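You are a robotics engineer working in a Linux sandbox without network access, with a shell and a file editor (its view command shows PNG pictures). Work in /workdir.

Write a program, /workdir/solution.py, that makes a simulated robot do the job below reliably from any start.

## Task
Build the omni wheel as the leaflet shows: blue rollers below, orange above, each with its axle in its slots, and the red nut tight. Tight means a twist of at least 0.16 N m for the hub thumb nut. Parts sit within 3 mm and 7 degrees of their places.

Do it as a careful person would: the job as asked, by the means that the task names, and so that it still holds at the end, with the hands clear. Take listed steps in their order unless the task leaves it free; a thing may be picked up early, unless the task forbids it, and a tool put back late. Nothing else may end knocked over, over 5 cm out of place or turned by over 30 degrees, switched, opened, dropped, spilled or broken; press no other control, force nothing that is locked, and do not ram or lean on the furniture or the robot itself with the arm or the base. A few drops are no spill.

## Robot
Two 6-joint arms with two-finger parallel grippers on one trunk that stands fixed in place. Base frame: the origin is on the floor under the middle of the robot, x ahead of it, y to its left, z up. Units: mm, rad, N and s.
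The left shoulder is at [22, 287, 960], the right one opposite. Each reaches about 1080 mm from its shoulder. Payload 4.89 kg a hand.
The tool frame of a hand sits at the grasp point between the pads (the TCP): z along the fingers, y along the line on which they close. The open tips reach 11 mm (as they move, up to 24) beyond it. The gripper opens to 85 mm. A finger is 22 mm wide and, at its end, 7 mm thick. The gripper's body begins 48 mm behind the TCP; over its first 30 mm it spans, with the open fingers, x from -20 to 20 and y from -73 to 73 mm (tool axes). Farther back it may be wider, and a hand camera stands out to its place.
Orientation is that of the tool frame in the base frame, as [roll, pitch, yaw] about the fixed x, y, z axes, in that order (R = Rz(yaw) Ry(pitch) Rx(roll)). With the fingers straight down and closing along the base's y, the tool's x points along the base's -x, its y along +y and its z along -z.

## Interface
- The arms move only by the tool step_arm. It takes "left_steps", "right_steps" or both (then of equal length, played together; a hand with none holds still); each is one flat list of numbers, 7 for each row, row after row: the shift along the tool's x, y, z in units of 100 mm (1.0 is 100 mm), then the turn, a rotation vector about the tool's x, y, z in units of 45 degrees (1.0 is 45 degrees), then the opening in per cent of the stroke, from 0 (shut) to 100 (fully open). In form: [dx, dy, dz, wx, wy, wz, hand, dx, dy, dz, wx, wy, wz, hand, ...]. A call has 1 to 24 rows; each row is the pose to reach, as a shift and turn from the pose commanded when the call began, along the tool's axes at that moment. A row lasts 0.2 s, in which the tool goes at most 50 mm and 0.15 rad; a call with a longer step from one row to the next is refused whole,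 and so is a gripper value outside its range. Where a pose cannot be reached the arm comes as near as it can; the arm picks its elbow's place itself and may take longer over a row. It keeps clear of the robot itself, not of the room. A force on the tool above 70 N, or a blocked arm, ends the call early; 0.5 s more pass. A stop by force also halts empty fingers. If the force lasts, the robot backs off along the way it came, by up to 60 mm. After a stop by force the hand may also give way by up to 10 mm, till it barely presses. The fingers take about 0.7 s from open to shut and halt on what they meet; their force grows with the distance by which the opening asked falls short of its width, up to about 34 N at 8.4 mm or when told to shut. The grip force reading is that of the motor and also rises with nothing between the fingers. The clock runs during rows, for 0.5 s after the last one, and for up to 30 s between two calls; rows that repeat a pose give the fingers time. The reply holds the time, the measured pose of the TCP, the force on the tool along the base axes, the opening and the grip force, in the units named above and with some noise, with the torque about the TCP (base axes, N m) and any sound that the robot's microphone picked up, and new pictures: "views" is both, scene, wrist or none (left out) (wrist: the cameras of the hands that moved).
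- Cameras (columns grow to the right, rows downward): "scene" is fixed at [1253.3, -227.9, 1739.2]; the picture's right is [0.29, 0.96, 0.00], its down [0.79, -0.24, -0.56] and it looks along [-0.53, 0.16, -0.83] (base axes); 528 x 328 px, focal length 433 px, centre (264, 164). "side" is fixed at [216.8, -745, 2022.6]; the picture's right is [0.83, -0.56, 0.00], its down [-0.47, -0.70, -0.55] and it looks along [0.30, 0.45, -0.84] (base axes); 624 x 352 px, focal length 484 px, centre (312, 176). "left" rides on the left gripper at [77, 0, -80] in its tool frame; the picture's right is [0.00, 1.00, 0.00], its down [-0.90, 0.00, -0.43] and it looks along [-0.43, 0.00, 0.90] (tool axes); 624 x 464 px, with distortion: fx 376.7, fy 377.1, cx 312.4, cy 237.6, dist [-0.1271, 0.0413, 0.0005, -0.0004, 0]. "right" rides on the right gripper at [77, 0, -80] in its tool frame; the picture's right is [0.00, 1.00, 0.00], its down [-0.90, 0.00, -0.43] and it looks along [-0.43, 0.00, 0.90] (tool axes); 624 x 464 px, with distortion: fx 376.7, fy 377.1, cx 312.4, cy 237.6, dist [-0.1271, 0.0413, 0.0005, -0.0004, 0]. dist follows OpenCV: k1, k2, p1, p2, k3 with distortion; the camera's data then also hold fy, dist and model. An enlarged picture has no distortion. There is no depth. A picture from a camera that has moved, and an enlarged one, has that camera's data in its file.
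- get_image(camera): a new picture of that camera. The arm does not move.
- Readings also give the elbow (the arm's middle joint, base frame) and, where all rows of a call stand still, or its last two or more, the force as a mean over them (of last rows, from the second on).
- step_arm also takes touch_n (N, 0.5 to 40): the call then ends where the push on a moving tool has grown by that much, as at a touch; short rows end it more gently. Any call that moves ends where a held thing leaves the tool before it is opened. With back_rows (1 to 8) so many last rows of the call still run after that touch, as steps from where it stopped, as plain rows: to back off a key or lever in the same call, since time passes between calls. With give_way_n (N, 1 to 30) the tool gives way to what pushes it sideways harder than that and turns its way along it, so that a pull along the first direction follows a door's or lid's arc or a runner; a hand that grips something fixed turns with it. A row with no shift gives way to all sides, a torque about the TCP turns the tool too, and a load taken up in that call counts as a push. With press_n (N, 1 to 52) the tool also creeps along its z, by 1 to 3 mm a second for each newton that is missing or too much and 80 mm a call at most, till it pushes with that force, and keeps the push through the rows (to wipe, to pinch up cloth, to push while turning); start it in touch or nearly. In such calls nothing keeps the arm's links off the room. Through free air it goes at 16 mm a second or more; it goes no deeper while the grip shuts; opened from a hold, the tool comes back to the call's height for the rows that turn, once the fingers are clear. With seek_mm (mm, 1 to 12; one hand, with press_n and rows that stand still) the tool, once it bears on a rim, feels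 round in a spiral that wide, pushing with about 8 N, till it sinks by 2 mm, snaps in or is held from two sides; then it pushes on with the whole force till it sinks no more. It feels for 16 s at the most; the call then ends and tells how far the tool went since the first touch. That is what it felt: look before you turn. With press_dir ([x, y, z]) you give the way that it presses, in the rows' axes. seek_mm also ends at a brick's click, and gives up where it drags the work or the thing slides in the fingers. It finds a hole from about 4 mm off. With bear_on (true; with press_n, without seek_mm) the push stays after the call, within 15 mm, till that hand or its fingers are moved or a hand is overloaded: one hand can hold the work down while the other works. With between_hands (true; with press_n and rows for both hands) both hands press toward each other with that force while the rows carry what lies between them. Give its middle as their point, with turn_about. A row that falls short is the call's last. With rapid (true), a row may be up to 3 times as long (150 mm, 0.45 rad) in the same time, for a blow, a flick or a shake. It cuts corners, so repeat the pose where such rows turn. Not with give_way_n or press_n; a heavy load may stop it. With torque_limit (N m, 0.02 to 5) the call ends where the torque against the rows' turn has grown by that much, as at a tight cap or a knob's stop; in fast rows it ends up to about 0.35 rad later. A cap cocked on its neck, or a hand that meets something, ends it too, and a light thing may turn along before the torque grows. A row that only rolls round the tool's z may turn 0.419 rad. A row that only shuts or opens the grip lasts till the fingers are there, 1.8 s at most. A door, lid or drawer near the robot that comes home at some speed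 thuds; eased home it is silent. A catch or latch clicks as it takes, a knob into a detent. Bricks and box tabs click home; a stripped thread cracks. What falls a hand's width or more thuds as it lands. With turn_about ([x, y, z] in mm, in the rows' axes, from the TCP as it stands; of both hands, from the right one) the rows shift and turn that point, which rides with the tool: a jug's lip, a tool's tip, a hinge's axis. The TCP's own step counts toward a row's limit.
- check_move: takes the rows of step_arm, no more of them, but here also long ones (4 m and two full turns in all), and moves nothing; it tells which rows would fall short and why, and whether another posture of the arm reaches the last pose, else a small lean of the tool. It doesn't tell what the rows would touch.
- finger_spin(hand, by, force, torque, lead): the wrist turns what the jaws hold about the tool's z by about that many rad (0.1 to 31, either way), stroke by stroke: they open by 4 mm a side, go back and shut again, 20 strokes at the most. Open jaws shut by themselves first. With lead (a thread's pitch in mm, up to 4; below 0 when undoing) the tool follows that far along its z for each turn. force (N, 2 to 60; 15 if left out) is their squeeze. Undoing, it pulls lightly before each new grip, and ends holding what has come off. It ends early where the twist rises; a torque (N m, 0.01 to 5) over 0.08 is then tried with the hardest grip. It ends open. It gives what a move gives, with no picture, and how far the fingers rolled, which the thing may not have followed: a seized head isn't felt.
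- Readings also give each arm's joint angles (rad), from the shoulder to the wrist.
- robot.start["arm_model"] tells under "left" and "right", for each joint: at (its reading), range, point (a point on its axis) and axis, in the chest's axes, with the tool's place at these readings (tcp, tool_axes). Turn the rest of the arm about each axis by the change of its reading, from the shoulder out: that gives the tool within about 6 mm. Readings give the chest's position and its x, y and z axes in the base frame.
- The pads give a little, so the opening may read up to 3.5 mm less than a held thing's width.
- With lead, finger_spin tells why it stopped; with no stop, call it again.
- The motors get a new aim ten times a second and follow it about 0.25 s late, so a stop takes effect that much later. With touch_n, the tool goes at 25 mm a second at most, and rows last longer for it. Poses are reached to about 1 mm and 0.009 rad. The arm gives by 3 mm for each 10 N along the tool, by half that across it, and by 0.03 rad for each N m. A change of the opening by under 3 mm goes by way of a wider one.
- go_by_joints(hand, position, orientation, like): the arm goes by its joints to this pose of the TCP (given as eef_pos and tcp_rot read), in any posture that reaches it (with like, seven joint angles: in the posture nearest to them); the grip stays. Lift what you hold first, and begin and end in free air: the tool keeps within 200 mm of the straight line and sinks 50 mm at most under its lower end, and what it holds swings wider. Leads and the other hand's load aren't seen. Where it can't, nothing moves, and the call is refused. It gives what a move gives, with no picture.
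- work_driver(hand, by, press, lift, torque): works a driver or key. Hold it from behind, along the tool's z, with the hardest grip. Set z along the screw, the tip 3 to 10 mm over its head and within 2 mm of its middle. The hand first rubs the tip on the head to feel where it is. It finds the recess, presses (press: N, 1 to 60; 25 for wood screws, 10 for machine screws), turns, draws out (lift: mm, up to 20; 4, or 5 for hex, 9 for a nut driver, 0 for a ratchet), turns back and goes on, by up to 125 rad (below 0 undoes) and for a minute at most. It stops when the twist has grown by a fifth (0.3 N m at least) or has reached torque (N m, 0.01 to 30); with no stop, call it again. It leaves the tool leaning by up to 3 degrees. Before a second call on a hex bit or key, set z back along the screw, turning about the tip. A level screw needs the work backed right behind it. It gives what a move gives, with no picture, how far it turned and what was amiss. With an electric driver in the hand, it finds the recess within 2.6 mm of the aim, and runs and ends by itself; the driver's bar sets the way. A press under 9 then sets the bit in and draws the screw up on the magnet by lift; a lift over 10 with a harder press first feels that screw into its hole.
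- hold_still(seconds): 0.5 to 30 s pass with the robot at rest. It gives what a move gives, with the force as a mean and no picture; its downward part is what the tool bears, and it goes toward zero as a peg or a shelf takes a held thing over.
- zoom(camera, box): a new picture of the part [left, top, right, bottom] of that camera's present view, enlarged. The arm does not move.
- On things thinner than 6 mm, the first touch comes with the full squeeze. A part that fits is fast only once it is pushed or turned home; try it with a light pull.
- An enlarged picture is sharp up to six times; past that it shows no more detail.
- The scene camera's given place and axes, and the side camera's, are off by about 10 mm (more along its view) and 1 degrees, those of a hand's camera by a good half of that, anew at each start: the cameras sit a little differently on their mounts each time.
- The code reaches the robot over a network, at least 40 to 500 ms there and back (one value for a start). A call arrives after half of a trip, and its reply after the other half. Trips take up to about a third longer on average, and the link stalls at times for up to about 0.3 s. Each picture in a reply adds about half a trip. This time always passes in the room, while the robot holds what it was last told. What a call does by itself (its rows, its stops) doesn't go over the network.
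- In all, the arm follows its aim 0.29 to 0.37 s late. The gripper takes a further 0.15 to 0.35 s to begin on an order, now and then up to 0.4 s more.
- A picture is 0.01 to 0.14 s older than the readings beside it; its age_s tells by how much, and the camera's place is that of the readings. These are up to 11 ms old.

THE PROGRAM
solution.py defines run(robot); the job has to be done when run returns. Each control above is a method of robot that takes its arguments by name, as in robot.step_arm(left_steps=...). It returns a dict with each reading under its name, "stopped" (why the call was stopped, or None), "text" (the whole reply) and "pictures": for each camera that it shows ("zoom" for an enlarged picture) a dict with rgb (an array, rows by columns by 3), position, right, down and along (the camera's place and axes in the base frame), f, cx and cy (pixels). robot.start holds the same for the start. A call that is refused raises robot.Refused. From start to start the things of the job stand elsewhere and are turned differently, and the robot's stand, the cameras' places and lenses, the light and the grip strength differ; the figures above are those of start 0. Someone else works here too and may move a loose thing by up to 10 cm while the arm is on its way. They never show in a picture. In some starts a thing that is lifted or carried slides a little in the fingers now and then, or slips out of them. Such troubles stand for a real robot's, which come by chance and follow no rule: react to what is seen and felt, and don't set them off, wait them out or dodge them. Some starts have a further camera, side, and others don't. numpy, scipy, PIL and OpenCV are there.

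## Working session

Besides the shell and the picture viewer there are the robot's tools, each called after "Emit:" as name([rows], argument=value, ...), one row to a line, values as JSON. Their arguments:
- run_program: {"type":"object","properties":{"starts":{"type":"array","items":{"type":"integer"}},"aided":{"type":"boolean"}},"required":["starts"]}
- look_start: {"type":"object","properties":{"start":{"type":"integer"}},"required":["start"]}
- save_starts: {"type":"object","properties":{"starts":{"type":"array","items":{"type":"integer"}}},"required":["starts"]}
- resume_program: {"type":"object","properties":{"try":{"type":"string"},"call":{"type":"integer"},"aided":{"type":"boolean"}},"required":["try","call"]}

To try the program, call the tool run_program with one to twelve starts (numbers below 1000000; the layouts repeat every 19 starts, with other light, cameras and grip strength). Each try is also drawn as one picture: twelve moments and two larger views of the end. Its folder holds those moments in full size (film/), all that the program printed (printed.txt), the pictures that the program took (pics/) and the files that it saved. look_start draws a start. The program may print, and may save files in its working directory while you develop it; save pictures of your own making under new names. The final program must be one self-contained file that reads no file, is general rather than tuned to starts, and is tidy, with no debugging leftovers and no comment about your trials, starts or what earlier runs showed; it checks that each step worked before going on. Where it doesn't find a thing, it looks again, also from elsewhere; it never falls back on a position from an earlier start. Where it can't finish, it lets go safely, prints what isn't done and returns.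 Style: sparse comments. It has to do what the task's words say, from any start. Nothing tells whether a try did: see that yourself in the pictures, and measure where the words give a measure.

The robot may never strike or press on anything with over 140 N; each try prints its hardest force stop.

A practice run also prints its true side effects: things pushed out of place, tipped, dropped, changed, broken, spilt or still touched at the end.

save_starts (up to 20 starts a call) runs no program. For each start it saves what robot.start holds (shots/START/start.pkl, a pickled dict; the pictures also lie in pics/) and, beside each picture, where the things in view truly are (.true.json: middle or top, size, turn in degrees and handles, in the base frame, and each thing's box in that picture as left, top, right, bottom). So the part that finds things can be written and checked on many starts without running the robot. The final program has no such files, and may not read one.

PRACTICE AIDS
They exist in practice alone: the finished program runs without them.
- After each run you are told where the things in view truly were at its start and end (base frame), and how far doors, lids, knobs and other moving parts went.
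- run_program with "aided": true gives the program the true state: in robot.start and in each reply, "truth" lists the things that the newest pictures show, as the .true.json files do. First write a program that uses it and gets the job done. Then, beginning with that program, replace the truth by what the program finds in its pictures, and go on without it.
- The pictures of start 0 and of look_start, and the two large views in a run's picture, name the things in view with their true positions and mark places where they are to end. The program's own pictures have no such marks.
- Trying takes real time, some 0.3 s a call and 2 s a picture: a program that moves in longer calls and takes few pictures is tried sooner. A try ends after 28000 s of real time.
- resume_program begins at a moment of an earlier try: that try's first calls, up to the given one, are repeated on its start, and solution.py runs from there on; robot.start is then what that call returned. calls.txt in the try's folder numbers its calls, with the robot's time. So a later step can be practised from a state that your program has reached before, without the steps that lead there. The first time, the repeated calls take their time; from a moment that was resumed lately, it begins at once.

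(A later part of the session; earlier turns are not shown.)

```bash
cd /workdir && cat src/b_vision.py src/d_bench.py
```

```text
def is_wood(tones):
    return (np.abs(tones[..., 1] - 0.04) < 0.12) & (np.abs(tones[..., 2] - 0.02) < 0.12)


def is_bare_table(tones):
    return (tones[..., 0] > -0.24) & (np.abs(tones[..., 1]) < 0.06) & (np.abs(tones[..., 2]) < 0.09)


def table_tint(views, area):
    """Log colour of the lighter wood within the area."""
    colours = np.concatenate([v.sample(v.rgb, v.project(area)).reshape(-1, 3) for v in views])
    colours = np.log(colours[np.isfinite(colours[:, 0])] + 8)
    warmth = colours[:, 0] - colours[:, 2]
    wood = colours[np.abs(warmth - np.median(warmth)) < 0.15]
    return np.median(wood[wood.mean(1) >= np.median(wood.mean(1))], axis=0)


def solve(residuals, start, spread, loose):
    """Robust least squares with a prior of the given spread round zero."""
    count = len(residuals(start))
    weight = np.sqrt(40.0 / max(count, 40))

    def cost(x):
        r = residuals(x) / loose
        return np.r_[weight * np.sign(r) * np.sqrt(np.log1p(r * r)), x / spread]

    fit = least_squares(cost, start, x_scale=spread, diff_step=None, max_nfev=25, ftol=1e-4)
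    return fit.x


def plate_edges(view, plate, pose, reach):
    """For each outline point: the nearest edge's pixel, its strength, and whether the point is in view."""
    offsets = np.arange(-reach - 0.8, reach + 0.81, 0.1)
    pixels = view.project(pose.apply(plate.points[:, None] + plate.normals[:, None] * offsets[:, None]))
    rgb = view.sample(view.rgb, pixels)
    seen = np.isfinite(rgb).all((1, 2))
    face = view.sample(view.rgb, view.project(pose.apply(plate.face))[None])[0]
    face = face[np.isfinite(face[:, 0])]
    if len(face) < 3:
        return pixels[:, 0], np.zeros(len(pixels)), seen & False
    face = np.median(face, axis=0)
    rgb = np.nan_to_num(rgb)
    blur = max(1.5, 8.0 / view.scale(pose.p))
    slope = gaussian_filter1d(rgb, blur, axis=1, order=1) * blur / (face.mean() + 8)
    strength = np.hypot(slope.mean(-1), 2 * (slope[..., 0] - slope[..., 2]))
    inner = view.tones(np.roll(rgb, 7, axis=1))
    middle = inner[:, len(offsets) // 2]
    seen &= ~(is_blue(middle) | is_orange(middle) | is_red(middle))
    inner = inner - view.tones(face)
    likeness = np.exp(-(inner[..., 0] / 0.5) ** 2 - ((inner[..., 1] + inner[..., 2]) / 0.2) ** 2)
    peak = (strength >= np.roll(strength, 1, 1)) & (strength >= np.roll(strength, -1, 1))
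    score = np.sqrt(strength) * likeness * peak * (np.abs(offsets) <= reach) * np.exp(-0.5 * (offsets / reach) ** 2)
    rows, best = np.arange(len(score)), score.argmax(1)
    return pixels[rows, best], score[rows, best] * seen, seen


def edge_errors(view, plate, pose, pixels, chosen, camera=None):
    camera = camera or view.camera
    eye, rays = pose.inverse().apply(camera.p), view.rays(pixels[chosen], camera) @ pose.R
    points = plate.points[chosen]
    hits = eye + rays * ((points[:, 2] - eye[2]) / rays[:, 2])[:, None]
    return ((hits - points) * plate.normals[chosen]).sum(1)


RESTING = np.array([20, 20, 0.4, 2e-3, 2e-3, 0.3])
TILTED = np.array([20, 20, 10, 0.1, 0.1, 0.3])


def fit_plate(view, plate, start, spread, reaches=(3.0, 2.0, 1.2, 0.7)):
    """The plate's pose near `start`, and the share of its visible outline that fits."""
    x = np.zeros(6)
    for reach in reaches:
        pixels, score, seen = plate_edges(view, plate, start.nudged(x), reach)
        chosen = score > 0.08
        if chosen.sum() < 50:
            return start, 0.0
        x = solve(lambda x: edge_errors(view, plate, start.nudged(x), pixels, chosen), x, spread, reach / 5)
    pose = start.nudged(x)
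    pixels, score, seen = plate_edges(view, plate, pose, 1.5)
    errors = edge_errors(view, plate, pose, pixels, score > 0.08)
    return pose, (np.abs(errors) < 0.35).sum() / max(seen.sum(), 150)


def spot_plates(view, plate, centre, half_x, half_y, cell=2.0):
    """Rough poses of what looks like the plate at the centre's height, with scores, best first."""
    points = grid(centre, half_x + 76, half_y + 76, cell)
    tones = view.sample(view.tones(), view.project(points))
    seen = np.isfinite(tones[..., 0])
    inside = np.where(seen, plate.shows(tones), 0.35).astype(np.float32)
    outside = np.where(seen, plate.shows(tones) | HUB.shows(tones), 0.35).astype(np.float32)
    shape = grid(np.zeros(3), 76, 76, cell)
    radius, middle = np.linalg.norm(shape, axis=-1), len(shape) // 2
    yaws = [0.0] if plate.black else np.arange(0, FIFTH, FIFTH / 18)
    scores = []
    for yaw in yaws:
        body = np.float32(radius < 61)
        if not plate.black:
            corners = (plate.outline @ turn(UP * yaw).T)[:, 1::-1] / cell + middle
            body = cv2.fillPoly(body * 0, [np.int32(corners * 16)], 1.0, shift=4)
        rest = np.float32((radius < 72) & (body == 0))
        scores.append(cv2.matchTemplate(inside, body / body.sum(), cv2.TM_CCORR)
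                      - cv2.matchTemplate(outside, rest / rest.sum(), cv2.TM_CCORR))
    best, which = np.max(scores, axis=0), np.argmax(scores, axis=0)
    found = []
    while best.max() > 0.3:
        i, j = np.unravel_index(best.argmax(), best.shape)
        found.append((float(best[i, j]), Pose(points[i + middle, j + middle], turn(UP * yaws[which[i, j]]))))
        cv2.circle(best, (int(j), int(i)), int(80 / cell), 0, -1)
    return found


def hole_depth(view, pose):
    """How much darker than the face the middle of a grey plate is: the cover has a hole there, the hub a post."""
    light = view.tones()[..., 0]
    middle = view.sample(light, view.project(grid(pose.p + UP * COVER.boss_height, 10, 10, 1.0)))
    face = view.sample(light, view.project(pose.apply(COVER.face))[None])
    if np.isnan(middle).any() or np.isnan(face).all():
        return np.nan
    return np.nanmedian(face) - np.percentile(middle, 12)


def find_plate(view, plate, near, within=45.0, mounted=False):
    """The plate's pose if it shows within that distance of the point, else None."""
    fits = []
    for _, rough in spot_plates(view, plate, near, within, within, 1.0 if within < 60 else 2.0)[:2]:
        starts = [rough]
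        if plate.black:
            starts = [rough.nudged(np.r_[0, 0, 0, 0, 0, yaw]) for yaw in np.arange(0, FIFTH, FIFTH / 18)]
            starts = sorted(starts, key=lambda s: -plate_edges(view, plate, s, 3.0)[1].sum())[:3]
        for start in starts:
            for rise in (0.0, -7.0, 7.0):
                sight = start.p - view.camera.p
                fits.append(fit_plate(view, plate, start.shifted(sight * rise / sight[2]), TILTED, (4, 3, 2, 1.2, 0.7)))
                if fits[-1][1] > 0.72:
                    break
            if fits[-1][1] > 0.72:
                break
    if not plate.black and not mounted:
        fits = [f for f in fits if not (hole_depth(view, f[0]) > 0.8 if plate is HUB else hole_depth(view, f[0]) < 0.5)]
    pose, quality = max(fits, key=lambda f: f[1], default=(None, 0.0))
    return pose if quality > 0.5 else None


def fit_mount(sightings, hub):
    """The camera's true seat on the hand, from views of the hub; also the hub's pose and the worst misfit."""
    edges = []
    for view, pose in sightings:
        pixels, score, _ = plate_edges(view, HUB, pose, 0.7)
        edges.append((view, pixels, score > 0.08))

    def errors(x):
        return [edge_errors(v, HUB, hub.nudged(x[6:]), pixels, chosen, v.given.nudged(x[:6])) for v, pixels, chosen in edges]

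    spread = np.r_[[30.0] * 3, [0.05] * 3, [100.0] * 3, 0.1, 0.1, 0.5]
    x = np.zeros(12)
    for loose in (5.0, 0.25):
        x = solve(lambda x: np.concatenate(errors(x)), x, spread, loose)
    return x[:6], hub.nudged(x[6:]), max(np.median(np.abs(e)) for e in errors(x))


def blobs(view, part, z):
    """Patches of the part's colour that are large enough: (place at height z, area in mm^2, mask)."""
    mask = np.uint8(part.shows(view.tones())) & view.free
    mask = cv2.morphologyEx(mask, cv2.MORPH_OPEN, np.ones((3, 3), np.uint8))
    count, labels, stats, centres = cv2.connectedComponentsWithStats(mask)
    found = []
    for k in range(1, count):
        place = view.on_level(centres[k], z)
        cosine = unit(place - view.camera.p) @ view.camera.axis
        area = stats[k, cv2.CC_STAT_AREA] * cosine ** 3 / view.scale(place) ** 2
        if area > 120 and stats[k, cv2.CC_STAT_AREA] > 25:
            found.append((place, area, np.uint8(labels == k)))
    return found


def lies_on_wood(view, mask):
    rim = (cv2.dilate(mask, np.ones((15, 15), np.uint8)) > cv2.dilate(mask, np.ones((5, 5), np.uint8))) & (view.free > 0)
    return rim.any() and is_wood(view.tones()[rim]).mean() > 0.4


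def round_edges(view, part, pose, reach):
    """The part's edge rows, with the offset of the picture's edge from each, and which are found and in view."""
    rows = part.edges(pose.inverse().apply(view.camera.p))
    offsets = np.arange(-reach - 1.0, reach + 1.01, 0.05)
    rgb = view.sample(view.rgb, view.project(pose.apply(rows[:, None, :3] + rows[:, None, 3:6] * offsets[:, None])))
    blur = max(3.0, 16.0 / view.scale(pose.p))
    slope = np.linalg.norm(gaussian_filter1d(rgb, blur, axis=1, order=1, truncate=3), axis=-1) * blur
    hue = gaussian_filter1d(view.tones(rgb)[..., 1:] @ part.hue, blur, axis=1, truncate=2)
    drop = np.roll(hue, 12, 1) - np.roll(hue, -12, 1)
    crease = (rows[:, 6] == CREASE)[:, None]
    weight = np.where(crease, 0.4 * (np.abs(drop) < 0.3) * (hue > 0.3) * (reach < 2), np.clip(drop - 0.1, 0, 0.5))
    peak = (slope >= np.roll(slope, 1, 1)) & (slope >= np.roll(slope, -1, 1)) & (np.abs(offsets) <= reach)
    score = np.nan_to_num(np.sqrt(slope) * weight * peak * np.exp(-0.5 * (offsets / reach) ** 2))
    seen = np.isfinite(drop[:, len(offsets) // 2])
    return rows, offsets[score.argmax(1)], score.max(1) > 0.2, seen


def fit_round(view, part, start, spread, reaches=(5.0, 2.5, 1.2, 0.7, 0.5)):
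    """The part's pose near `start`, and the share of its visible outline that fits."""
    x = np.zeros(5)
    for reach in reaches:
        pose = start.nudged(np.r_[x, 0])
        rows, offsets, found, _ = round_edges(view, part, pose, reach if reach > 1 or part is not NUT else 1.0)
        if found.sum() < 15:
            return start, 0.0
        rows, normals = rows[found], rows[found, 3:6] @ pose.R.T
        targets = pose.apply(rows[:, :3]) + normals * offsets[found, None]
        weights = np.where(rows[:, 6] == BORE, 2.0, 0.3 if part is NUT else 1.0)

        def errors(x):
            return weights * ((start.nudged(np.r_[x, 0]).apply(rows[:, :3]) - targets) * normals).sum(1)

        x = solve(errors, x, np.array(spread), reach / 4)
    pose = start.nudged(np.r_[x, 0])
    rows, offsets, found, seen = round_edges(view, part, pose, 1.5)
    good = found & (np.abs(offsets) < np.where((rows[:, 6] == RIM) & (part is NUT), 0.9, 0.35))
    counted = seen & (rows[:, 6] != CREASE)
    return pose, (good & counted).sum() / max(counted.sum(), 40)


def lying(place, yaw):
    """Pose of a round part on its side, with its axis along `yaw` and its x axis up."""
    return Pose(place, np.c_[UP, heading(yaw - np.pi / 2), heading(yaw)])


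def best_fit(view, part, starts):
    best = (None, 0.0)
    for start, spread in starts:
        best = max(best, fit_round(view, part, start, spread), key=lambda fit: fit[1])
        if best[1] > 0.8:
            break
    return best


def find_round(view, part, near, within, shunned=()):
    """The pose of the loose part that is nearest to the point, else None."""
    patches = [b for b in blobs(view, part, near[2]) if apart(b[0], near) < within and b[1] > 200]
    patches = [b for b in patches if all(apart(b[0], other) > 12 for other in shunned)]
    for place, area, mask in sorted(patches, key=lambda b: apart(b[0], near)):
        spots = view.on_level(np.argwhere(mask)[::5, ::-1].astype(float), near[2])[:, :2]
        spreads, axes = np.linalg.eigh(np.cov(spots.T))
        yaw = bearing(axes[:, 1])
        places = [place]
        if area > 900 and part is not NUT:
            places += [place + side * np.sqrt(spreads[1]) * heading(yaw) for side in (-0.85, 0.85)]
        starts = [(lying(p, yaw + off), (8, 20, 20, 1.0, 0.2)) for off in (0, 0.7, -0.7, 1.57) for p in places]
        if part is NUT:
            tilts = [np.eye(3)] + [turn(0.5 * heading(k * FIFTH)) for k in range(5)]
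            starts = [(Pose(place, R), (20, 20, 8, 0.3, 0.3)) for R in tilts] + starts
        pose, quality = best_fit(view, part, starts)
        if quality > 0.55:
            return pose
    return None


def fit_held(view, part, guess):
    """The pose of a round part between the fingers, and how well it fits."""
    hinge, ahead = view.tool.R[:, 1], view.tool.R[:, 0]
    starts = [guess.turned(hinge * pitch, guess.p).shifted(ahead * shift)
              for shift in (0, -7, 7) for pitch in (0, -0.35, 0.35)]
    return best_fit(view, part, [(start, (4, 4, 4, 0.3, 0.3)) for start in starts])


@dataclass(eq=False)
class Thing:
    """A loose part and where it was last seen."""
    part: object
    place: np.ndarray
    misses: int = 0


def room(tool, gap, points):
    """Least distance between the hand and the points; below zero where they collide."""
    x, y, z = tool.inverse().apply(points).T
    back = tip_reach(gap) - z
    half_x = np.interp(back, [38, 45, 72, 100], [11, 14, 20, 38])
    half_y = gap / 2 + np.interp(back, [0, 10, 38, 51, 85], [7.5, 9, 17, 30.5, 49])
    fingers = np.max([np.abs(x) - half_x, np.abs(y) - half_y, -back], axis=0)
    camera = np.max([np.abs(x - 60) - 45, np.abs(y) - 30, z + 60], axis=0)
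    return min(fingers.min(), camera.min())


def from_segment(point, a, b):
    along = (b - a)[:2]
    share = np.clip((point[:2] - a[:2]) @ along / (along @ along + 1e-9), 0, 1)
    return apart(point, a[:2] + share * along)


class Bench:
    """The two hands and what they know of the table."""

    def __init__(self, robot):
        self.robot = robot
        self.hands = [Hand(robot, "left"), Hand(robot, "right")]
        self.table = BENCH_HEIGHT
        self.cells = grid(np.array([750.0, 0.0, 0.0]), 400, 760, CELL)
        self.bare = None
        self.things = []
        self.stack = [HUB]
        self.wheel = None

    @property
    def top(self):
        return self.stack[-1]

    @property
    def hub_height(self):
        return self.table + HUB.thickness

    def nearest_hand(self, point):
        return min(self.hands, key=lambda hand: apart(hand.base, point))

    def park(self, hand):
        home = Pose(np.array([500.0, 440.0 * hand.side, self.table + 260]), pointing_down(0))
        if np.linalg.norm(hand.pose.p - home.p) > 20:
            self.travel(hand, home)

    def use(self, hand):
        for other in self.hands:
            if other is not hand:
                self.park(other)
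        return hand

    def obstacles(self, without=None):
        """Upright cylinders as (middle of the top, radius)."""
        found = []
        for thing in self.things:
            if thing is without:
                continue
            if isinstance(thing.part, Plate):
                found += [(thing.place, 62.0), (thing.place + UP * thing.part.boss_height, thing.part.boss_radius)]
            else:
                found.append((thing.place + UP * 11, 18.0))
        if self.wheel is not None and without is not self.wheel:
            foot = self.wheel.at_height(self.hub_height).p
            found += [(foot + UP * STUD_TOP, 4.0), (foot + UP * POST_TOP, 9.0), (self.wheel.p + UP * 9, 63.0)]
        return found

    def route(self, hand, goal, hang, radius, without=None):
        """Stops on the way to the goal that keep a load of this radius, `hang` under the TCP, off everything."""
        start = hand.pose
        tops = [top[2] for top, r in self.obstacles(without) if from_segment(top, start.p, goal.p) < r + radius]
        z = max([self.table + 11, *tops]) + 9 + hang
        stops = [start.at_height(z)] if start.p[2] < z - 1 else []
        return stops + ([goal.at_height(z)] if goal.p[2] < z - 1 else []) + [goal]

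    def travel(self, hand, goal):
        """Moves an empty hand."""
        stops = [goal]
        if apart(hand.pose.p, goal.p) > 25 or abs(wrap(hand.pose.yaw - goal.yaw)) > 0.3:
            stops = self.route(hand, goal, 40.0, 90.0)
        stopped = hand.move(*stops)
        if stopped:
            raise Trouble(f"the {hand.name} arm stopped: {stopped}")

    def view_of(self, hand, target, distance, radius, yaw=0.0, aim=0.3, pitch=0.0):
        self.travel(self.use(hand), hand.viewpoint(target, distance, hand.toward(target) + yaw, aim, pitch))
        return hand.look(target, radius)

    def overview(self, stations):
        views = []
        for hand in self.hands:
            self.use(hand)
            for x, y in stations:
                pose = Pose(np.array([x, y * hand.side, self.table + 390]), pointing_down(0) @ turn([0, -0.12, 0]))
                self.travel(hand, hand.within_reach(pose))
                views.append(hand.look())
            if not hand.tint.any():
                hand.tint = table_tint(views[-len(stations):], grid(np.array([800, 0, self.table]), 150, 500, 8))
        return views

    def plates_in(self, views, plate, z):
        """Rough places of what looks like the plate, best first."""
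        found = []
        for view in views:
            for score, pose in spot_plates(view, plate, np.array([780.0, 0.0, z]), 330, 700):
                depth = 1.0 if plate.black else hole_depth(view, pose)
                if plate is HUB and depth > 0.7 or plate is COVER and len(self.stack) < 3 and depth < 0.62:
                    score -= 0.3
                found.append((score, pose.p))
        places = []
        for score, place in sorted(found, key=lambda f: -f[0]):
            if score > 0.42 and all(apart(place, other) > 50 for other in places):
                places.append(place)
        return places

    def take_stock(self, views):
        """Lists the loose parts and maps the bare table."""
        self.things = []
        for plate in (SPOKE, COVER):
            if plate not in self.stack:
                places = self.plates_in(views, plate, self.table + 6 + plate.thickness)
                self.things += [Thing(plate, p) for p in places if apart(p, self.wheel.p) > 40][:2]
        for part in (BLUE, ORANGE, NUT):
            patches = [b for view in views for b in blobs(view, part, self.table + 13) if lies_on_wood(view, b[2])]
            for place, area, _ in sorted(patches, key=lambda b: -b[1]):
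                known = any(t.part is part and apart(t.place, place) < 24 for t in self.things)
                if not known and 200 < area < 1600 and apart(place, self.wheel.p) > 66:
                    self.things.append(Thing(part, place))
        cells = self.cells + UP * self.table
        tones = [view.sample(cv2.GaussianBlur(view.tones(), (0, 0), 1), view.project(cells)) for view in views]
        self.bare = is_bare_table(np.array(tones)).any(0) | (self.distances(self.wheel.p) < 78)

    def distances(self, point):
        return np.hypot(self.cells[..., 0] - point[0], self.cells[..., 1] - point[1])

    def clearance(self, overlook=0.0):
        """Distance from each cell to the end of the bare table, overlooking things of that size."""
        size = int(overlook / CELL) | 1
        kernel = cv2.getStructuringElement(cv2.MORPH_ELLIPSE, (size, size))
        bare = cv2.morphologyEx(np.uint8(self.bare), cv2.MORPH_CLOSE, kernel)
        return cv2.distanceTransform(np.pad(bare, 1), cv2.DIST_L2, 5)[1:-1, 1:-1] * CELL

    def cheapest(self, cost):
        return self.cells[np.unravel_index(cost.argmin(), cost.shape)] + UP * self.table

    def free_spot(self, hand, near, radius, shunned=(), without=None):
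        """A place on the bare table, in easy reach, with room for something of this radius."""
        space = self.clearance(12.0)
        for top, r in [*self.obstacles(without), *shunned]:
            space = np.minimum(space, self.distances(top) - r)
        too_far = np.maximum(self.distances(hand.base) - 840, 0)
        return self.cheapest(self.distances(near) + 20 * np.maximum(radius + 30 - space, 0) + 5 * too_far)

    def work_site(self):
        """A level place for the hub in easy reach of both arms, with few loose parts on it."""
        reach = np.max([self.distances(hand.base) for hand in self.hands], axis=0)
        cost = 0.1 * self.distances(self.wheel.p) + 3 * np.maximum(reach - 805, 0)
        cost += 10 * np.maximum(90 - self.clearance(60.0), 0)
        for thing in self.things:
            plate = isinstance(thing.part, Plate)
            cost += (1000 if plate else 40) * (self.distances(thing.place) < SITE_RADIUS + (50 if plate else 0))
        return self.cheapest(cost)

    def best_pose(self, hand, choices, gap, without=None, lift=40.0):
        """Of (tool pose, cost) pairs, the reachable one with the least cost and room round the hand."""
        points = [top + ring(r, 24) for top, r in self.obstacles(without) if not self.works_on(top, r, choices)]
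        points = np.concatenate([*points, np.zeros((1, 3))])
        rated = []
        for pose, cost in choices:
            if hand.reaches(pose) and hand.reaches(pose.shifted(UP * lift)):
                askance = abs(wrap(pose.yaw - np.pi - hand.toward(pose.p)))
                if askance < 2.2:
                    rated.append((cost + 0.05 * askance + 0.1 * np.clip(2.5 - room(pose, gap, points), 0, 15), pose))
        if not rated:
            raise OutOfReach(f"the {hand.name} arm cannot reach {choices[0][0].p.round()}")
        return min(rated, key=lambda r: r[0])[1]

    @staticmethod
    def works_on(top, radius, choices):
        return radius > 50 and apart(top, choices[0][0].p) < radius + 3
```

```bash
cd /workdir && cat src/e_job.py src/x_debug.py
```

```text
def along_axis(part_pose, yaw, depth):
    """A tool pose that points down a part's axis, with the TCP at `depth` under the part's origin."""
    axis = part_pose.axis * np.sign(part_pose.axis[2])
    return Pose(part_pose.p - depth * axis, swing(UP, axis) @ pointing_down(yaw))


def grasps(part, pose, toward, table):
    """Ways to take hold of a part, as (tool pose, cost)."""
    tip = tip_reach(part.width)
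    found = []
    if part.width == 22 or slant(pose.axis) > 1.0:
        for axis in (pose.axis, -pose.axis):
            for roll in np.arange(-0.4, 0.41, 0.1):
                for pitch in np.arange(-0.5, 0.51, 0.1):
                    R = pointing_down(bearing(axis)) @ turn([roll, 0, 0]) @ turn([0, pitch, 0])
                    low = 11 * abs(R[2, 0]) + (part.width / 2 + 13) * abs(R[2, 1])
                    depth = np.clip(pose.p[2] - table - 2.5 - low, 3.0, 7.0)
                    tool = Pose(pose.p + R[:, 2] * (depth - tip), R)
                    found.append((tool, 0.6 * abs(roll) + abs(R[:, 2] @ axis) + 0.3 * abs(pitch)))
        return found
    yaws = pose.yaw + np.arange(10) * FIFTH / 2 + np.pi / 2 if part is HUB else toward + np.arange(-4, 5) * 0.39
    for yaw in yaws:
        for pitch in np.arange(-0.45, 0.46, 0.05):
            tips = along_axis(pose, yaw, -part.grip_height - 11 * abs(np.sin(pitch)))
            tool = tips.nudged(np.r_[0, 0, 0, 0, pitch, 0]).nudged(np.r_[0, 0, -tip, 0, 0, 0])
            found.append((tool, abs(pitch) + 2 * abs(tool.R[2, 1]) + 2 * max(slant(tool.axis) - 0.3, 0)))
    return found


class Job(Bench):
    """The steps of the leaflet."""

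    # Looking

    def calibrate(self, hand, near):
        """Finds how the camera sits on the hand; returns the hub's pose, or None if no hub shows there."""
        sightings = []
        for yaw, distance, aim, pitch in ((-1.3, 240, 0.3, 0), (0, 300, 0.445, 0.4), (0, 230, 0.2, 0), (1.3, 240, 0.3, 0)):
            view = self.view_of(hand, near, distance, 90 if sightings else 110, yaw, aim, pitch)
            pose = find_plate(view, HUB, near)
            if pose is None:
                return None
            sightings.append((view, pose))
            near = pose.p
        mount, pose, misfit = fit_mount(sightings, sightings[0][1])
        if misfit > 0.3:
            return None
        hand.mount, hand.calibrated = mount, True
        return pose

    def begin(self):
        for stations in (NEAR_STATIONS, WIDE_STATIONS, NEAR_STATIONS, WIDE_STATIONS):
            views = self.overview(stations)
            for place in self.plates_in(views, HUB, self.hub_height)[:3]:
                for hand in self.hands:
                    pose = self.wheel if hand.calibrated else self.calibrate(hand, place)
                    if pose is None:
                        break
                    if self.wheel is not None and apart(pose.p, self.wheel.p) < 5:
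                        hand.bias += self.wheel.p - pose.p
                    else:
                        self.wheel = pose
                    place = pose.p
                else:
                    self.table = self.wheel.p[2] - HUB.thickness
                    for view in views:
                        view.refresh()
                    self.take_stock(views)
                    return
        raise GiveUp("the hub plate was not found")

    def wheel_in(self, view, within=45.0, spread=TILTED):
        """Measures the wheel's top plate anew, if the picture shows it."""
        foot = self.wheel.shifted(self.wheel.axis * (self.top.boss_height + 4))
        view.blank(np.r_[foot.apply(ring(9, 5)), foot.at_height(self.hub_height + POST_TOP).apply(ring(9, 5))])
        pose, quality = fit_plate(view, self.top, self.wheel, spread)
        if quality < 0.5:
            view.refresh()
            pose = find_plate(view, self.top, self.wheel.p, within, mounted=self.top is not HUB)
        if pose is not None:
            self.wheel = pose
        return pose is not None

    def see_wheel(self, hand):
        """A close picture of the wheel from above."""
        for attempt in range(5):
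            before = self.wheel.p
            if attempt == 2:
                self.wheel_in(self.view_of(hand, before, 380, 240), 150.0)
            if attempt == 4:
                for place in self.plates_in(self.overview(WIDE_STATIONS), self.top, before[2])[:1]:
                    self.wheel = Pose(place, self.wheel.R)
            before = self.wheel.p
            view = self.view_of(hand, before, 215, 84, yaw=0.7 * (attempt % 2), aim=0.22, pitch=-0.1)
            if self.wheel_in(view) and apart(before, self.wheel.p) < 14:
                return view
        raise Trouble("the wheel does not show")

    def part_in(self, view, part, near, within):
        if part is HUB:
            return self.wheel if self.wheel_in(view, within) else None
        if isinstance(part, Plate):
            return find_plate(view, part, near, within)
        return find_round(view, part, near, within, self.seated.get(part, ()))

    def locate(self, hand, thing):
        """The pose of a loose part, looked for where it was last seen and then round about."""
        radius = 90.0 if isinstance(thing.part, Plate) else 45.0
        for wide, yaw in ((False, 0.0), (True, 0.0), (True, 0.9)):
            view = self.view_of(hand, thing.place, 320 if wide else 150 + radius, radius + 115 * wide, yaw)
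            pose = self.part_in(view, thing.part, thing.place, 130.0 if wide else 30.0)
            if pose is not None:
                thing.place = pose.p
                return pose
        self.things.remove(thing)
        raise Trouble(f"the {thing.part.name} is not where it was")

    def next_thing(self, part):
        for stations in (None, NEAR_STATIONS, WIDE_STATIONS):
            if stations:
                self.take_stock(self.overview(stations))
            found = [thing for thing in self.things if thing.part is part]
            if found:
                return min(found, key=lambda thing: apart(thing.place, self.wheel.p) + 150 * thing.misses)
        raise Trouble(f"no loose {part.name} shows")

    def held_in(self, view, hand, part):
        """Measures how the part lies in the fingers."""
        guess = view.tool @ hand.held
        if isinstance(part, Plate):
            pose, quality = fit_plate(view, part, guess, TILTED, (4, 3, 2, 1.2, 0.7))
        else:
            pose, quality = fit_held(view, part, guess)
        if quality < 0.5:
            raise Trouble(f"the {part.name} has shifted in the fingers")
        hand.held = view.tool.inverse() @ pose

    # Handling

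    def pick(self, hand, thing, pose=None, spare=12.0):
        """Grasps a part and checks that it is held."""
        part = thing.part
        pose = pose or self.locate(hand, thing)
        without = self.wheel if part is HUB else thing
        hand.opening = part.width + spare
        for _ in range(4):
            grasp = self.best_pose(hand, grasps(part, pose, hand.toward(pose.p), self.table), hand.opening, without)
            self.travel(hand, grasp.backed(50 if part is HUB else 28))
            view = hand.look(pose.p, 75 if isinstance(part, Plate) else 34)
            before, pose = pose, self.part_in(view, part, pose.p, 25.0)
            if pose is None:
                raise Trouble(f"the {part.name} has moved")
            thing.place = pose.p
            without = self.wheel if part is HUB else thing
            if np.linalg.norm(pose.p - before.p) < 5:
                break
        choices = [(tool, cost + 0.5 * np.linalg.norm(tool.R - grasp.R)) for tool, cost in
                   grasps(part, pose, hand.toward(pose.p), self.table)]
        grasp = self.best_pose(hand, choices, hand.opening, without)
        hand.settle(grasp.backed(45 if part is HUB else 22), 1.2)
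        hand.move(grasp, step=4.0, touch_n=4.0)
        short = (grasp.p - hand.pose.p) @ grasp.axis
        if short > 4.5:
            raise Trouble(f"the fingers met something {short:.0f} mm above the {part.name}")
        if not part.width - 4.5 < hand.grip(0) < part.width + 2.5:
            raise Trouble(f"the fingers shut to {hand.gap:.0f} mm on the {part.name}")
        hand.load, hand.held = part, hand.pose.inverse() @ pose
        hand.held.p[1] *= part is HUB
        if thing in self.things:
            self.things.remove(thing)

    def carry(self, hand, goal, radius=45.0):
        """Takes the held part to a pose of the tool."""
        part = hand.load
        hang = hand.held.p[2] + (part.thickness + 3 if isinstance(part, Plate) else 13)
        if isinstance(part, Plate):
            radius = 75.0
        stops = self.route(hand, goal, hang, radius, self.wheel if part is HUB else None)
        self.check_load(hand, hand.move(*stops, step=30.0))

    def check_load(self, hand, stopped=None):
        if hand.gap < hand.load.width - 5 or stopped and not hand.touched:
            raise Trouble(f"trouble with the {hand.load.name}: {stopped or 'it left the fingers'}")

    def let_go(self, hand, spare=7.0, back=30.0):
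        hand.grip(hand.load.width + spare)
        hand.load = None
        hand.move(hand.pose.backed(back), step=10.0)

    def set_down(self, hand, spot):
        """Lowers the held part on to a place on the table, the way up that it rests best."""
        part = hand.load
        now = hand.pose @ hand.held
        if part.width == 22:
            goal, height = unit(now.axis * [1, 1, 0]), part.radius
        else:
            goal, height = UP * np.sign(now.axis[2]), part.half if part is NUT else part.thickness
        R = swing(now.axis, goal) @ hand.pose.R
        R = swing(R[:, 2], -UP, 1 - 0.5 / max(slant(R[:, 2]), 0.5)) @ R
        choices = []
        for spin in np.arange(-8, 8) * np.pi / 8:
            spun = turn(UP * spin) @ R
            choices.append((Pose(spot + UP * height - spun @ hand.held.p, spun), abs(spin) * (1.0 if part is HUB else 0.1)))
        tool = self.best_pose(hand, choices, part.width + 10, self.wheel if part is HUB else None)
        self.carry(hand, tool.shifted(UP * 12))
        self.check_load(hand, hand.move(tool.shifted(UP * -3), step=2.5, touch_n=3.0))
        pose = hand.pose @ hand.held
        self.let_go(hand, 10.0, 50.0 if part is HUB else 30.0)
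        if part is HUB:
            self.wheel = pose
        else:
            self.things.append(Thing(part, pose.p))

    def set_aside(self, hand, shunned=()):
        radius = 65.0 if isinstance(hand.load, Plate) else 25.0
        self.set_down(hand, self.free_spot(hand, hand.pose.p, radius, [(self.wheel.p, SITE_RADIUS), *shunned]))

    def recover(self, hand):
        """Leaves the hand empty and clear of the work."""
        if hand.load and hand.gap > hand.load.width - 5:
            hand.move(hand.pose.shifted(UP * 15), step=10.0)
            self.set_aside(hand)
        elif hand.load:
            self.things.append(Thing(hand.load, hand.pose.at_height(self.table + 13).p))
            hand.load = None
        if hand.pose.p[2] < self.table + 110:
            if hand.opening == 0:
                hand.grip(hand.gap + 8)
            hand.move(hand.pose.backed(20), hand.pose.backed(20).at_height(self.table + 125), step=15.0)

    def until_done(self, step, *args, patience=8):
        """Repeats a step until it finds its work done."""
        troubles = 0
        for _ in range(30):
            try:
                for hand in self.hands:
                    if troubles:
                        self.recover(hand)
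                if step(*args):
                    return
            except Trouble as trouble:
                print(f"trying again: {trouble}")
                troubles += 1
                if troubles > patience:
                    break
        raise GiveUp("too many attempts failed")

    # The steps

    def hub_in_reach(self):
        """Brings the hub to where both arms reach all round it."""
        if max(apart(hand.base, self.wheel.p) for hand in self.hands) < 832 and slant(self.wheel.axis) < 0.03:
            return True
        site = self.work_site()
        if apart(site, self.wheel.p) < 15 and slant(self.wheel.axis) < 0.03:
            return True
        for thing in self.things:
            if apart(thing.place, site) < SITE_RADIUS:
                hand = self.nearest_hand(thing.place)
                self.pick(hand, thing)
                self.set_aside(hand, [(site, SITE_RADIUS)])
                return False
        hand = self.nearest_hand(self.wheel.p)
        self.see_wheel(hand)
        self.pick(hand, Thing(HUB, self.wheel.p), self.wheel, 16.0)
        self.set_down(hand, site)
        self.see_wheel(hand)
        return False

    def seat(self, k):
        """Pose of a roller in pocket k of the top plate."""
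        return self.wheel @ lying(SEAT_RADIUS * heading(k * FIFTH) - SEAT_DEPTH * UP, k * FIFTH + np.pi / 2)

    def inspect(self, hand, part):
        """The empty pockets, and the poses of rollers that lie on the wheel but not in their slots."""
        view = self.see_wheel(hand)
        empty, askew = list(range(5)), []
        self.seated[part] = []
        notes = []
        for place, area, _ in blobs(view, part, self.wheel.p[2]):
            if apart(place, self.wheel.p) > 72 or area < 250:
                continue
            k = min(range(5), key=lambda k: apart(self.seat(k).p, place))
            seat = self.seat(k)
            pose, quality = fit_round(view, part, seat, (3, 6, 6, 0.3, 0.1))
            ends = seat.inverse().apply(pose.apply(np.array([[0, 0, -20.0], [0, 0, 20.0]])))
            notes.append(f"{k}:{ends[0, 1]:.1f}/{ends[1, 1]:.1f}/{ends[:, 2].mean():.1f}/z{ends[0, 0]:.1f},{ends[1, 0]:.1f}/q{quality:.2f}")
            if quality > 0.5 and np.abs(ends[:, 1]).max() < 1.4 and abs(ends[:, 2].mean()) < 1.5:
                empty.remove(k)
                self.seated[part].append(seat.p)
            else:
                askew.append(find_round(view, part, place, 8.0) or pose)
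        print("  pockets", *notes)
        return empty, askew

    def roller_tools(self, hand, k):
        """Tool poses that put the held roller into pocket k, as (pose, cost)."""
        seat, held = self.seat(k), hand.held
        found = []
        for axis in (seat.axis, -seat.axis):
            R = pointing_down(bearing(axis))
            now = R @ held.axis
            R = swing(now * np.sign(now @ axis), axis) @ R
            for roll in np.arange(-0.2, 0.21, 0.025):
                rolled = turn(axis * roll) @ R
                found.append((Pose(seat.p - rolled @ held.p, rolled), abs(roll)))
        return found

    def insert_roller(self, hand, empty):
        part = hand.load
        choices = {k: self.roller_tools(hand, k) for k in empty}
        k = min(empty, key=lambda k: apart(self.seat(k).p, hand.base))
        tool = self.best_pose(hand, choices[k], 28.0, lift=20.0)
        for _ in range(4):
            self.carry(hand, tool.shifted(UP * 16))
            seat = self.seat(k).p
            view = hand.look((seat + self.wheel.p) / 2, 62)
            self.held_in(view, hand, part)
            view.blank(view.tool.apply(hand.held.apply(np.r_[ring(12, 12, -17), ring(12, 12, 17)])))
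            if not self.wheel_in(view, spread=RESTING) or apart(self.seat(k).p, seat) > 10:
                raise Trouble("the wheel has moved")
            if abs(hand.held.axis[2]) > 0.3:
                raise Trouble(f"the {part.name} hangs askew in the fingers")
            near = [(pose, cost + 0.5 * np.linalg.norm(pose.R - tool.R)) for pose, cost in self.roller_tools(hand, k)]
            tool = self.best_pose(hand, near, 28.0, lift=20.0)
            hand.settle(tool.shifted(UP * 8), 0.6)
            self.check_load(hand, hand.move(tool.shifted(UP * -1.5), step=1.5, touch_n=8.0))
            print("  down", (hand.pose.p - tool.p).round(1), hand.read("wrist_force"), hand.held.p.round(1), hand.held.axis.round(2))
            if hand.pose.p[2] - tool.p[2] < 2.5:
                self.let_go(hand, 6.0)
                return
        raise Trouble(f"the {part.name} does not go into its slots")

    def rollers_in(self, part):
        if not self.hub_in_reach():
            return False
        hand = min(self.hands, key=lambda hand: apart(hand.pose.p, self.wheel.p))
        empty, askew = self.inspect(hand, part)
        if askew:
            self.pick(hand, Thing(part, askew[0].p), askew[0], 8.0)
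        elif empty:
            thing = self.next_thing(part)
            thing.misses += 1
            hand = self.nearest_hand(thing.place)
            self.pick(hand, thing)
        else:
            return True
        self.insert_roller(hand, empty)
        return False

    def plate_tools(self, hand, plate):
        """Tool poses that put the held plate on top of the stack, as (pose, cost)."""
        twist = FIFTH / 2 if plate is SPOKE else 0.0
        places = [self.wheel @ Pose(UP * plate.thickness, turn(UP * (twist + k * FIFTH))) for k in range(5)]
        return [(place @ hand.held.inverse(), 0.0) for place in places]

    def plate_on(self, plate):
        if not self.hub_in_reach():
            return False
        thing = self.next_thing(plate)
        thing.misses += 1
        hand = self.nearest_hand(thing.place)
        self.see_wheel(hand)
        self.pick(hand, thing)
        tool = self.best_pose(hand, self.plate_tools(hand, plate), plate.width, lift=70.0)
        rise = self.hub_height + STUD_TOP + 9 - self.wheel.p[2]
        self.carry(hand, tool.shifted(UP * rise))
        self.held_in(hand.look((hand.pose @ hand.held).p, 75), hand, plate)
        tool = min((t for t, _ in self.plate_tools(hand, plate)), key=lambda t: np.linalg.norm(t.R - tool.R))
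        hand.settle(tool.shifted(UP * (self.hub_height + POST_TOP + 3 - self.wheel.p[2])), 0.6)
        self.check_load(hand, hand.move(tool.shifted(UP * -1.5), step=2.0, touch_n=8.0))
        print("  down", (hand.pose.p - tool.p).round(1), hand.read("wrist_force"), hand.held.p.round(1), hand.held.axis.round(3))
        if hand.pose.p[2] - tool.p[2] > 2.0:
            raise GiveUp("plate stuck")
        pose = hand.pose @ hand.held
        self.let_go(hand, 12.0, 45.0)
        self.stack.append(plate)
        below, self.wheel = self.wheel, pose
        self.see_wheel(hand)
        print("  plate", below.inverse().apply(self.wheel.p).round(2), np.degrees(wrap(self.wheel.yaw - below.yaw, FIFTH)).round(1), self.wheel.axis.round(3))
        return True

    def build(self):
        self.seated = {}
        self.begin()
        self.until_done(self.rollers_in, BLUE)
        self.until_done(self.plate_on, SPOKE)
        self.until_done(self.rollers_in, ORANGE)
        self.until_done(self.plate_on, COVER)


def run(robot):
    job = Job(robot)
    try:
        job.build()
    except (GiveUp, Trouble) as reason:
        print("not done:", reason)


import os, pickle, time, traceback
_LOG = []
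_look = Hand.look
def _dlook(self, *a):
    v = _look(self, *a)
    fr = [f.name for f in traceback.extract_stack()[-5:-1]]
    _LOG.append(dict(hand=self.name, gap=v.gap, mount=self.mount, bias=self.bias.copy(), tint=self.tint, cal=self.calibrated, by=fr, t=self.reply['time_s'],
                     centre=a[0] if a else None, load=self.load and self.load.name, held=self.held and (self.held.p, self.held.R),
                     wheel=_JOB[0].wheel and (_JOB[0].wheel.p, _JOB[0].wheel.R), top=_JOB[0].top.name))
    pickle.dump(_LOG, open('log.pkl', 'wb'))
    return v
Hand.look = _dlook
_JOB = []
class _Count:
    def __init__(self, robot):
        self._r, self.calls = robot, 0
    def __getattr__(self, name):
        f = getattr(self._r, name)
        if name in ('start', 'Refused'):
            return f
        def g(**k):
            self.calls += 1
            return f(**k)
        return g
_init = Bench.__init__
def _dinit(self, robot):
    _init(self, _Count(robot)); _JOB[:] = [self]
Bench.__init__ = _dinit
_until = Job.until_done
def _duntil(self, step, *a, **k):
    _until(self, step, *a, **k)
    st = dict(table=self.table, bare=self.bare, things=[(t.part.name, t.place) for t in self.things], stack=[p.name for p in self.stack],
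              wheel=(self.wheel.p, self.wheel.R), hands=[{k: v for k, v in h.__dict__.items() if k not in ('robot', 'held', 'load')} for h in self.hands])
    pickle.dump(st, open(f'state{self.robot.calls}.pkl', 'wb'))
    print('done', step.__name__, *[x.name for x in a if hasattr(x, 'name')])
Job.until_done = _duntil
def resume(robot, path):
    st = pickle.load(open(path, 'rb'))
    parts = {p.name: p for p in (HUB, SPOKE, COVER, BLUE, ORANGE, NUT)}
    job = Job.__new__(Job); job.robot = _Count(robot); _JOB[:] = [job]
    job.hands = []
    for d in st['hands']:
        h = Hand.__new__(Hand); h.__dict__.update(d); h.robot, h.load, h.held = job.robot, None, None; job.hands.append(h)
    job.table, job.bare, job.wheel, job.seated = st['table'], st['bare'], Pose(*st['wheel']), {}
    job.cells = grid(np.array([750.0, 0.0, 0.0]), 400, 760, CELL)
    job.things = [Thing(parts[n], p) for n, p in st['things']]; job.stack = [parts[n] for n in st['stack']]
    return job
_print = print
def print(*a):
    t = max(h.reply['time_s'] for h in _JOB[0].hands) if _JOB else 0
    _print(f"[{t:.0f}s c{_JOB[0].robot.calls} p{len(_LOG)-1}]", *a)
np.set_printoptions(suppress=True, linewidth=200)
```

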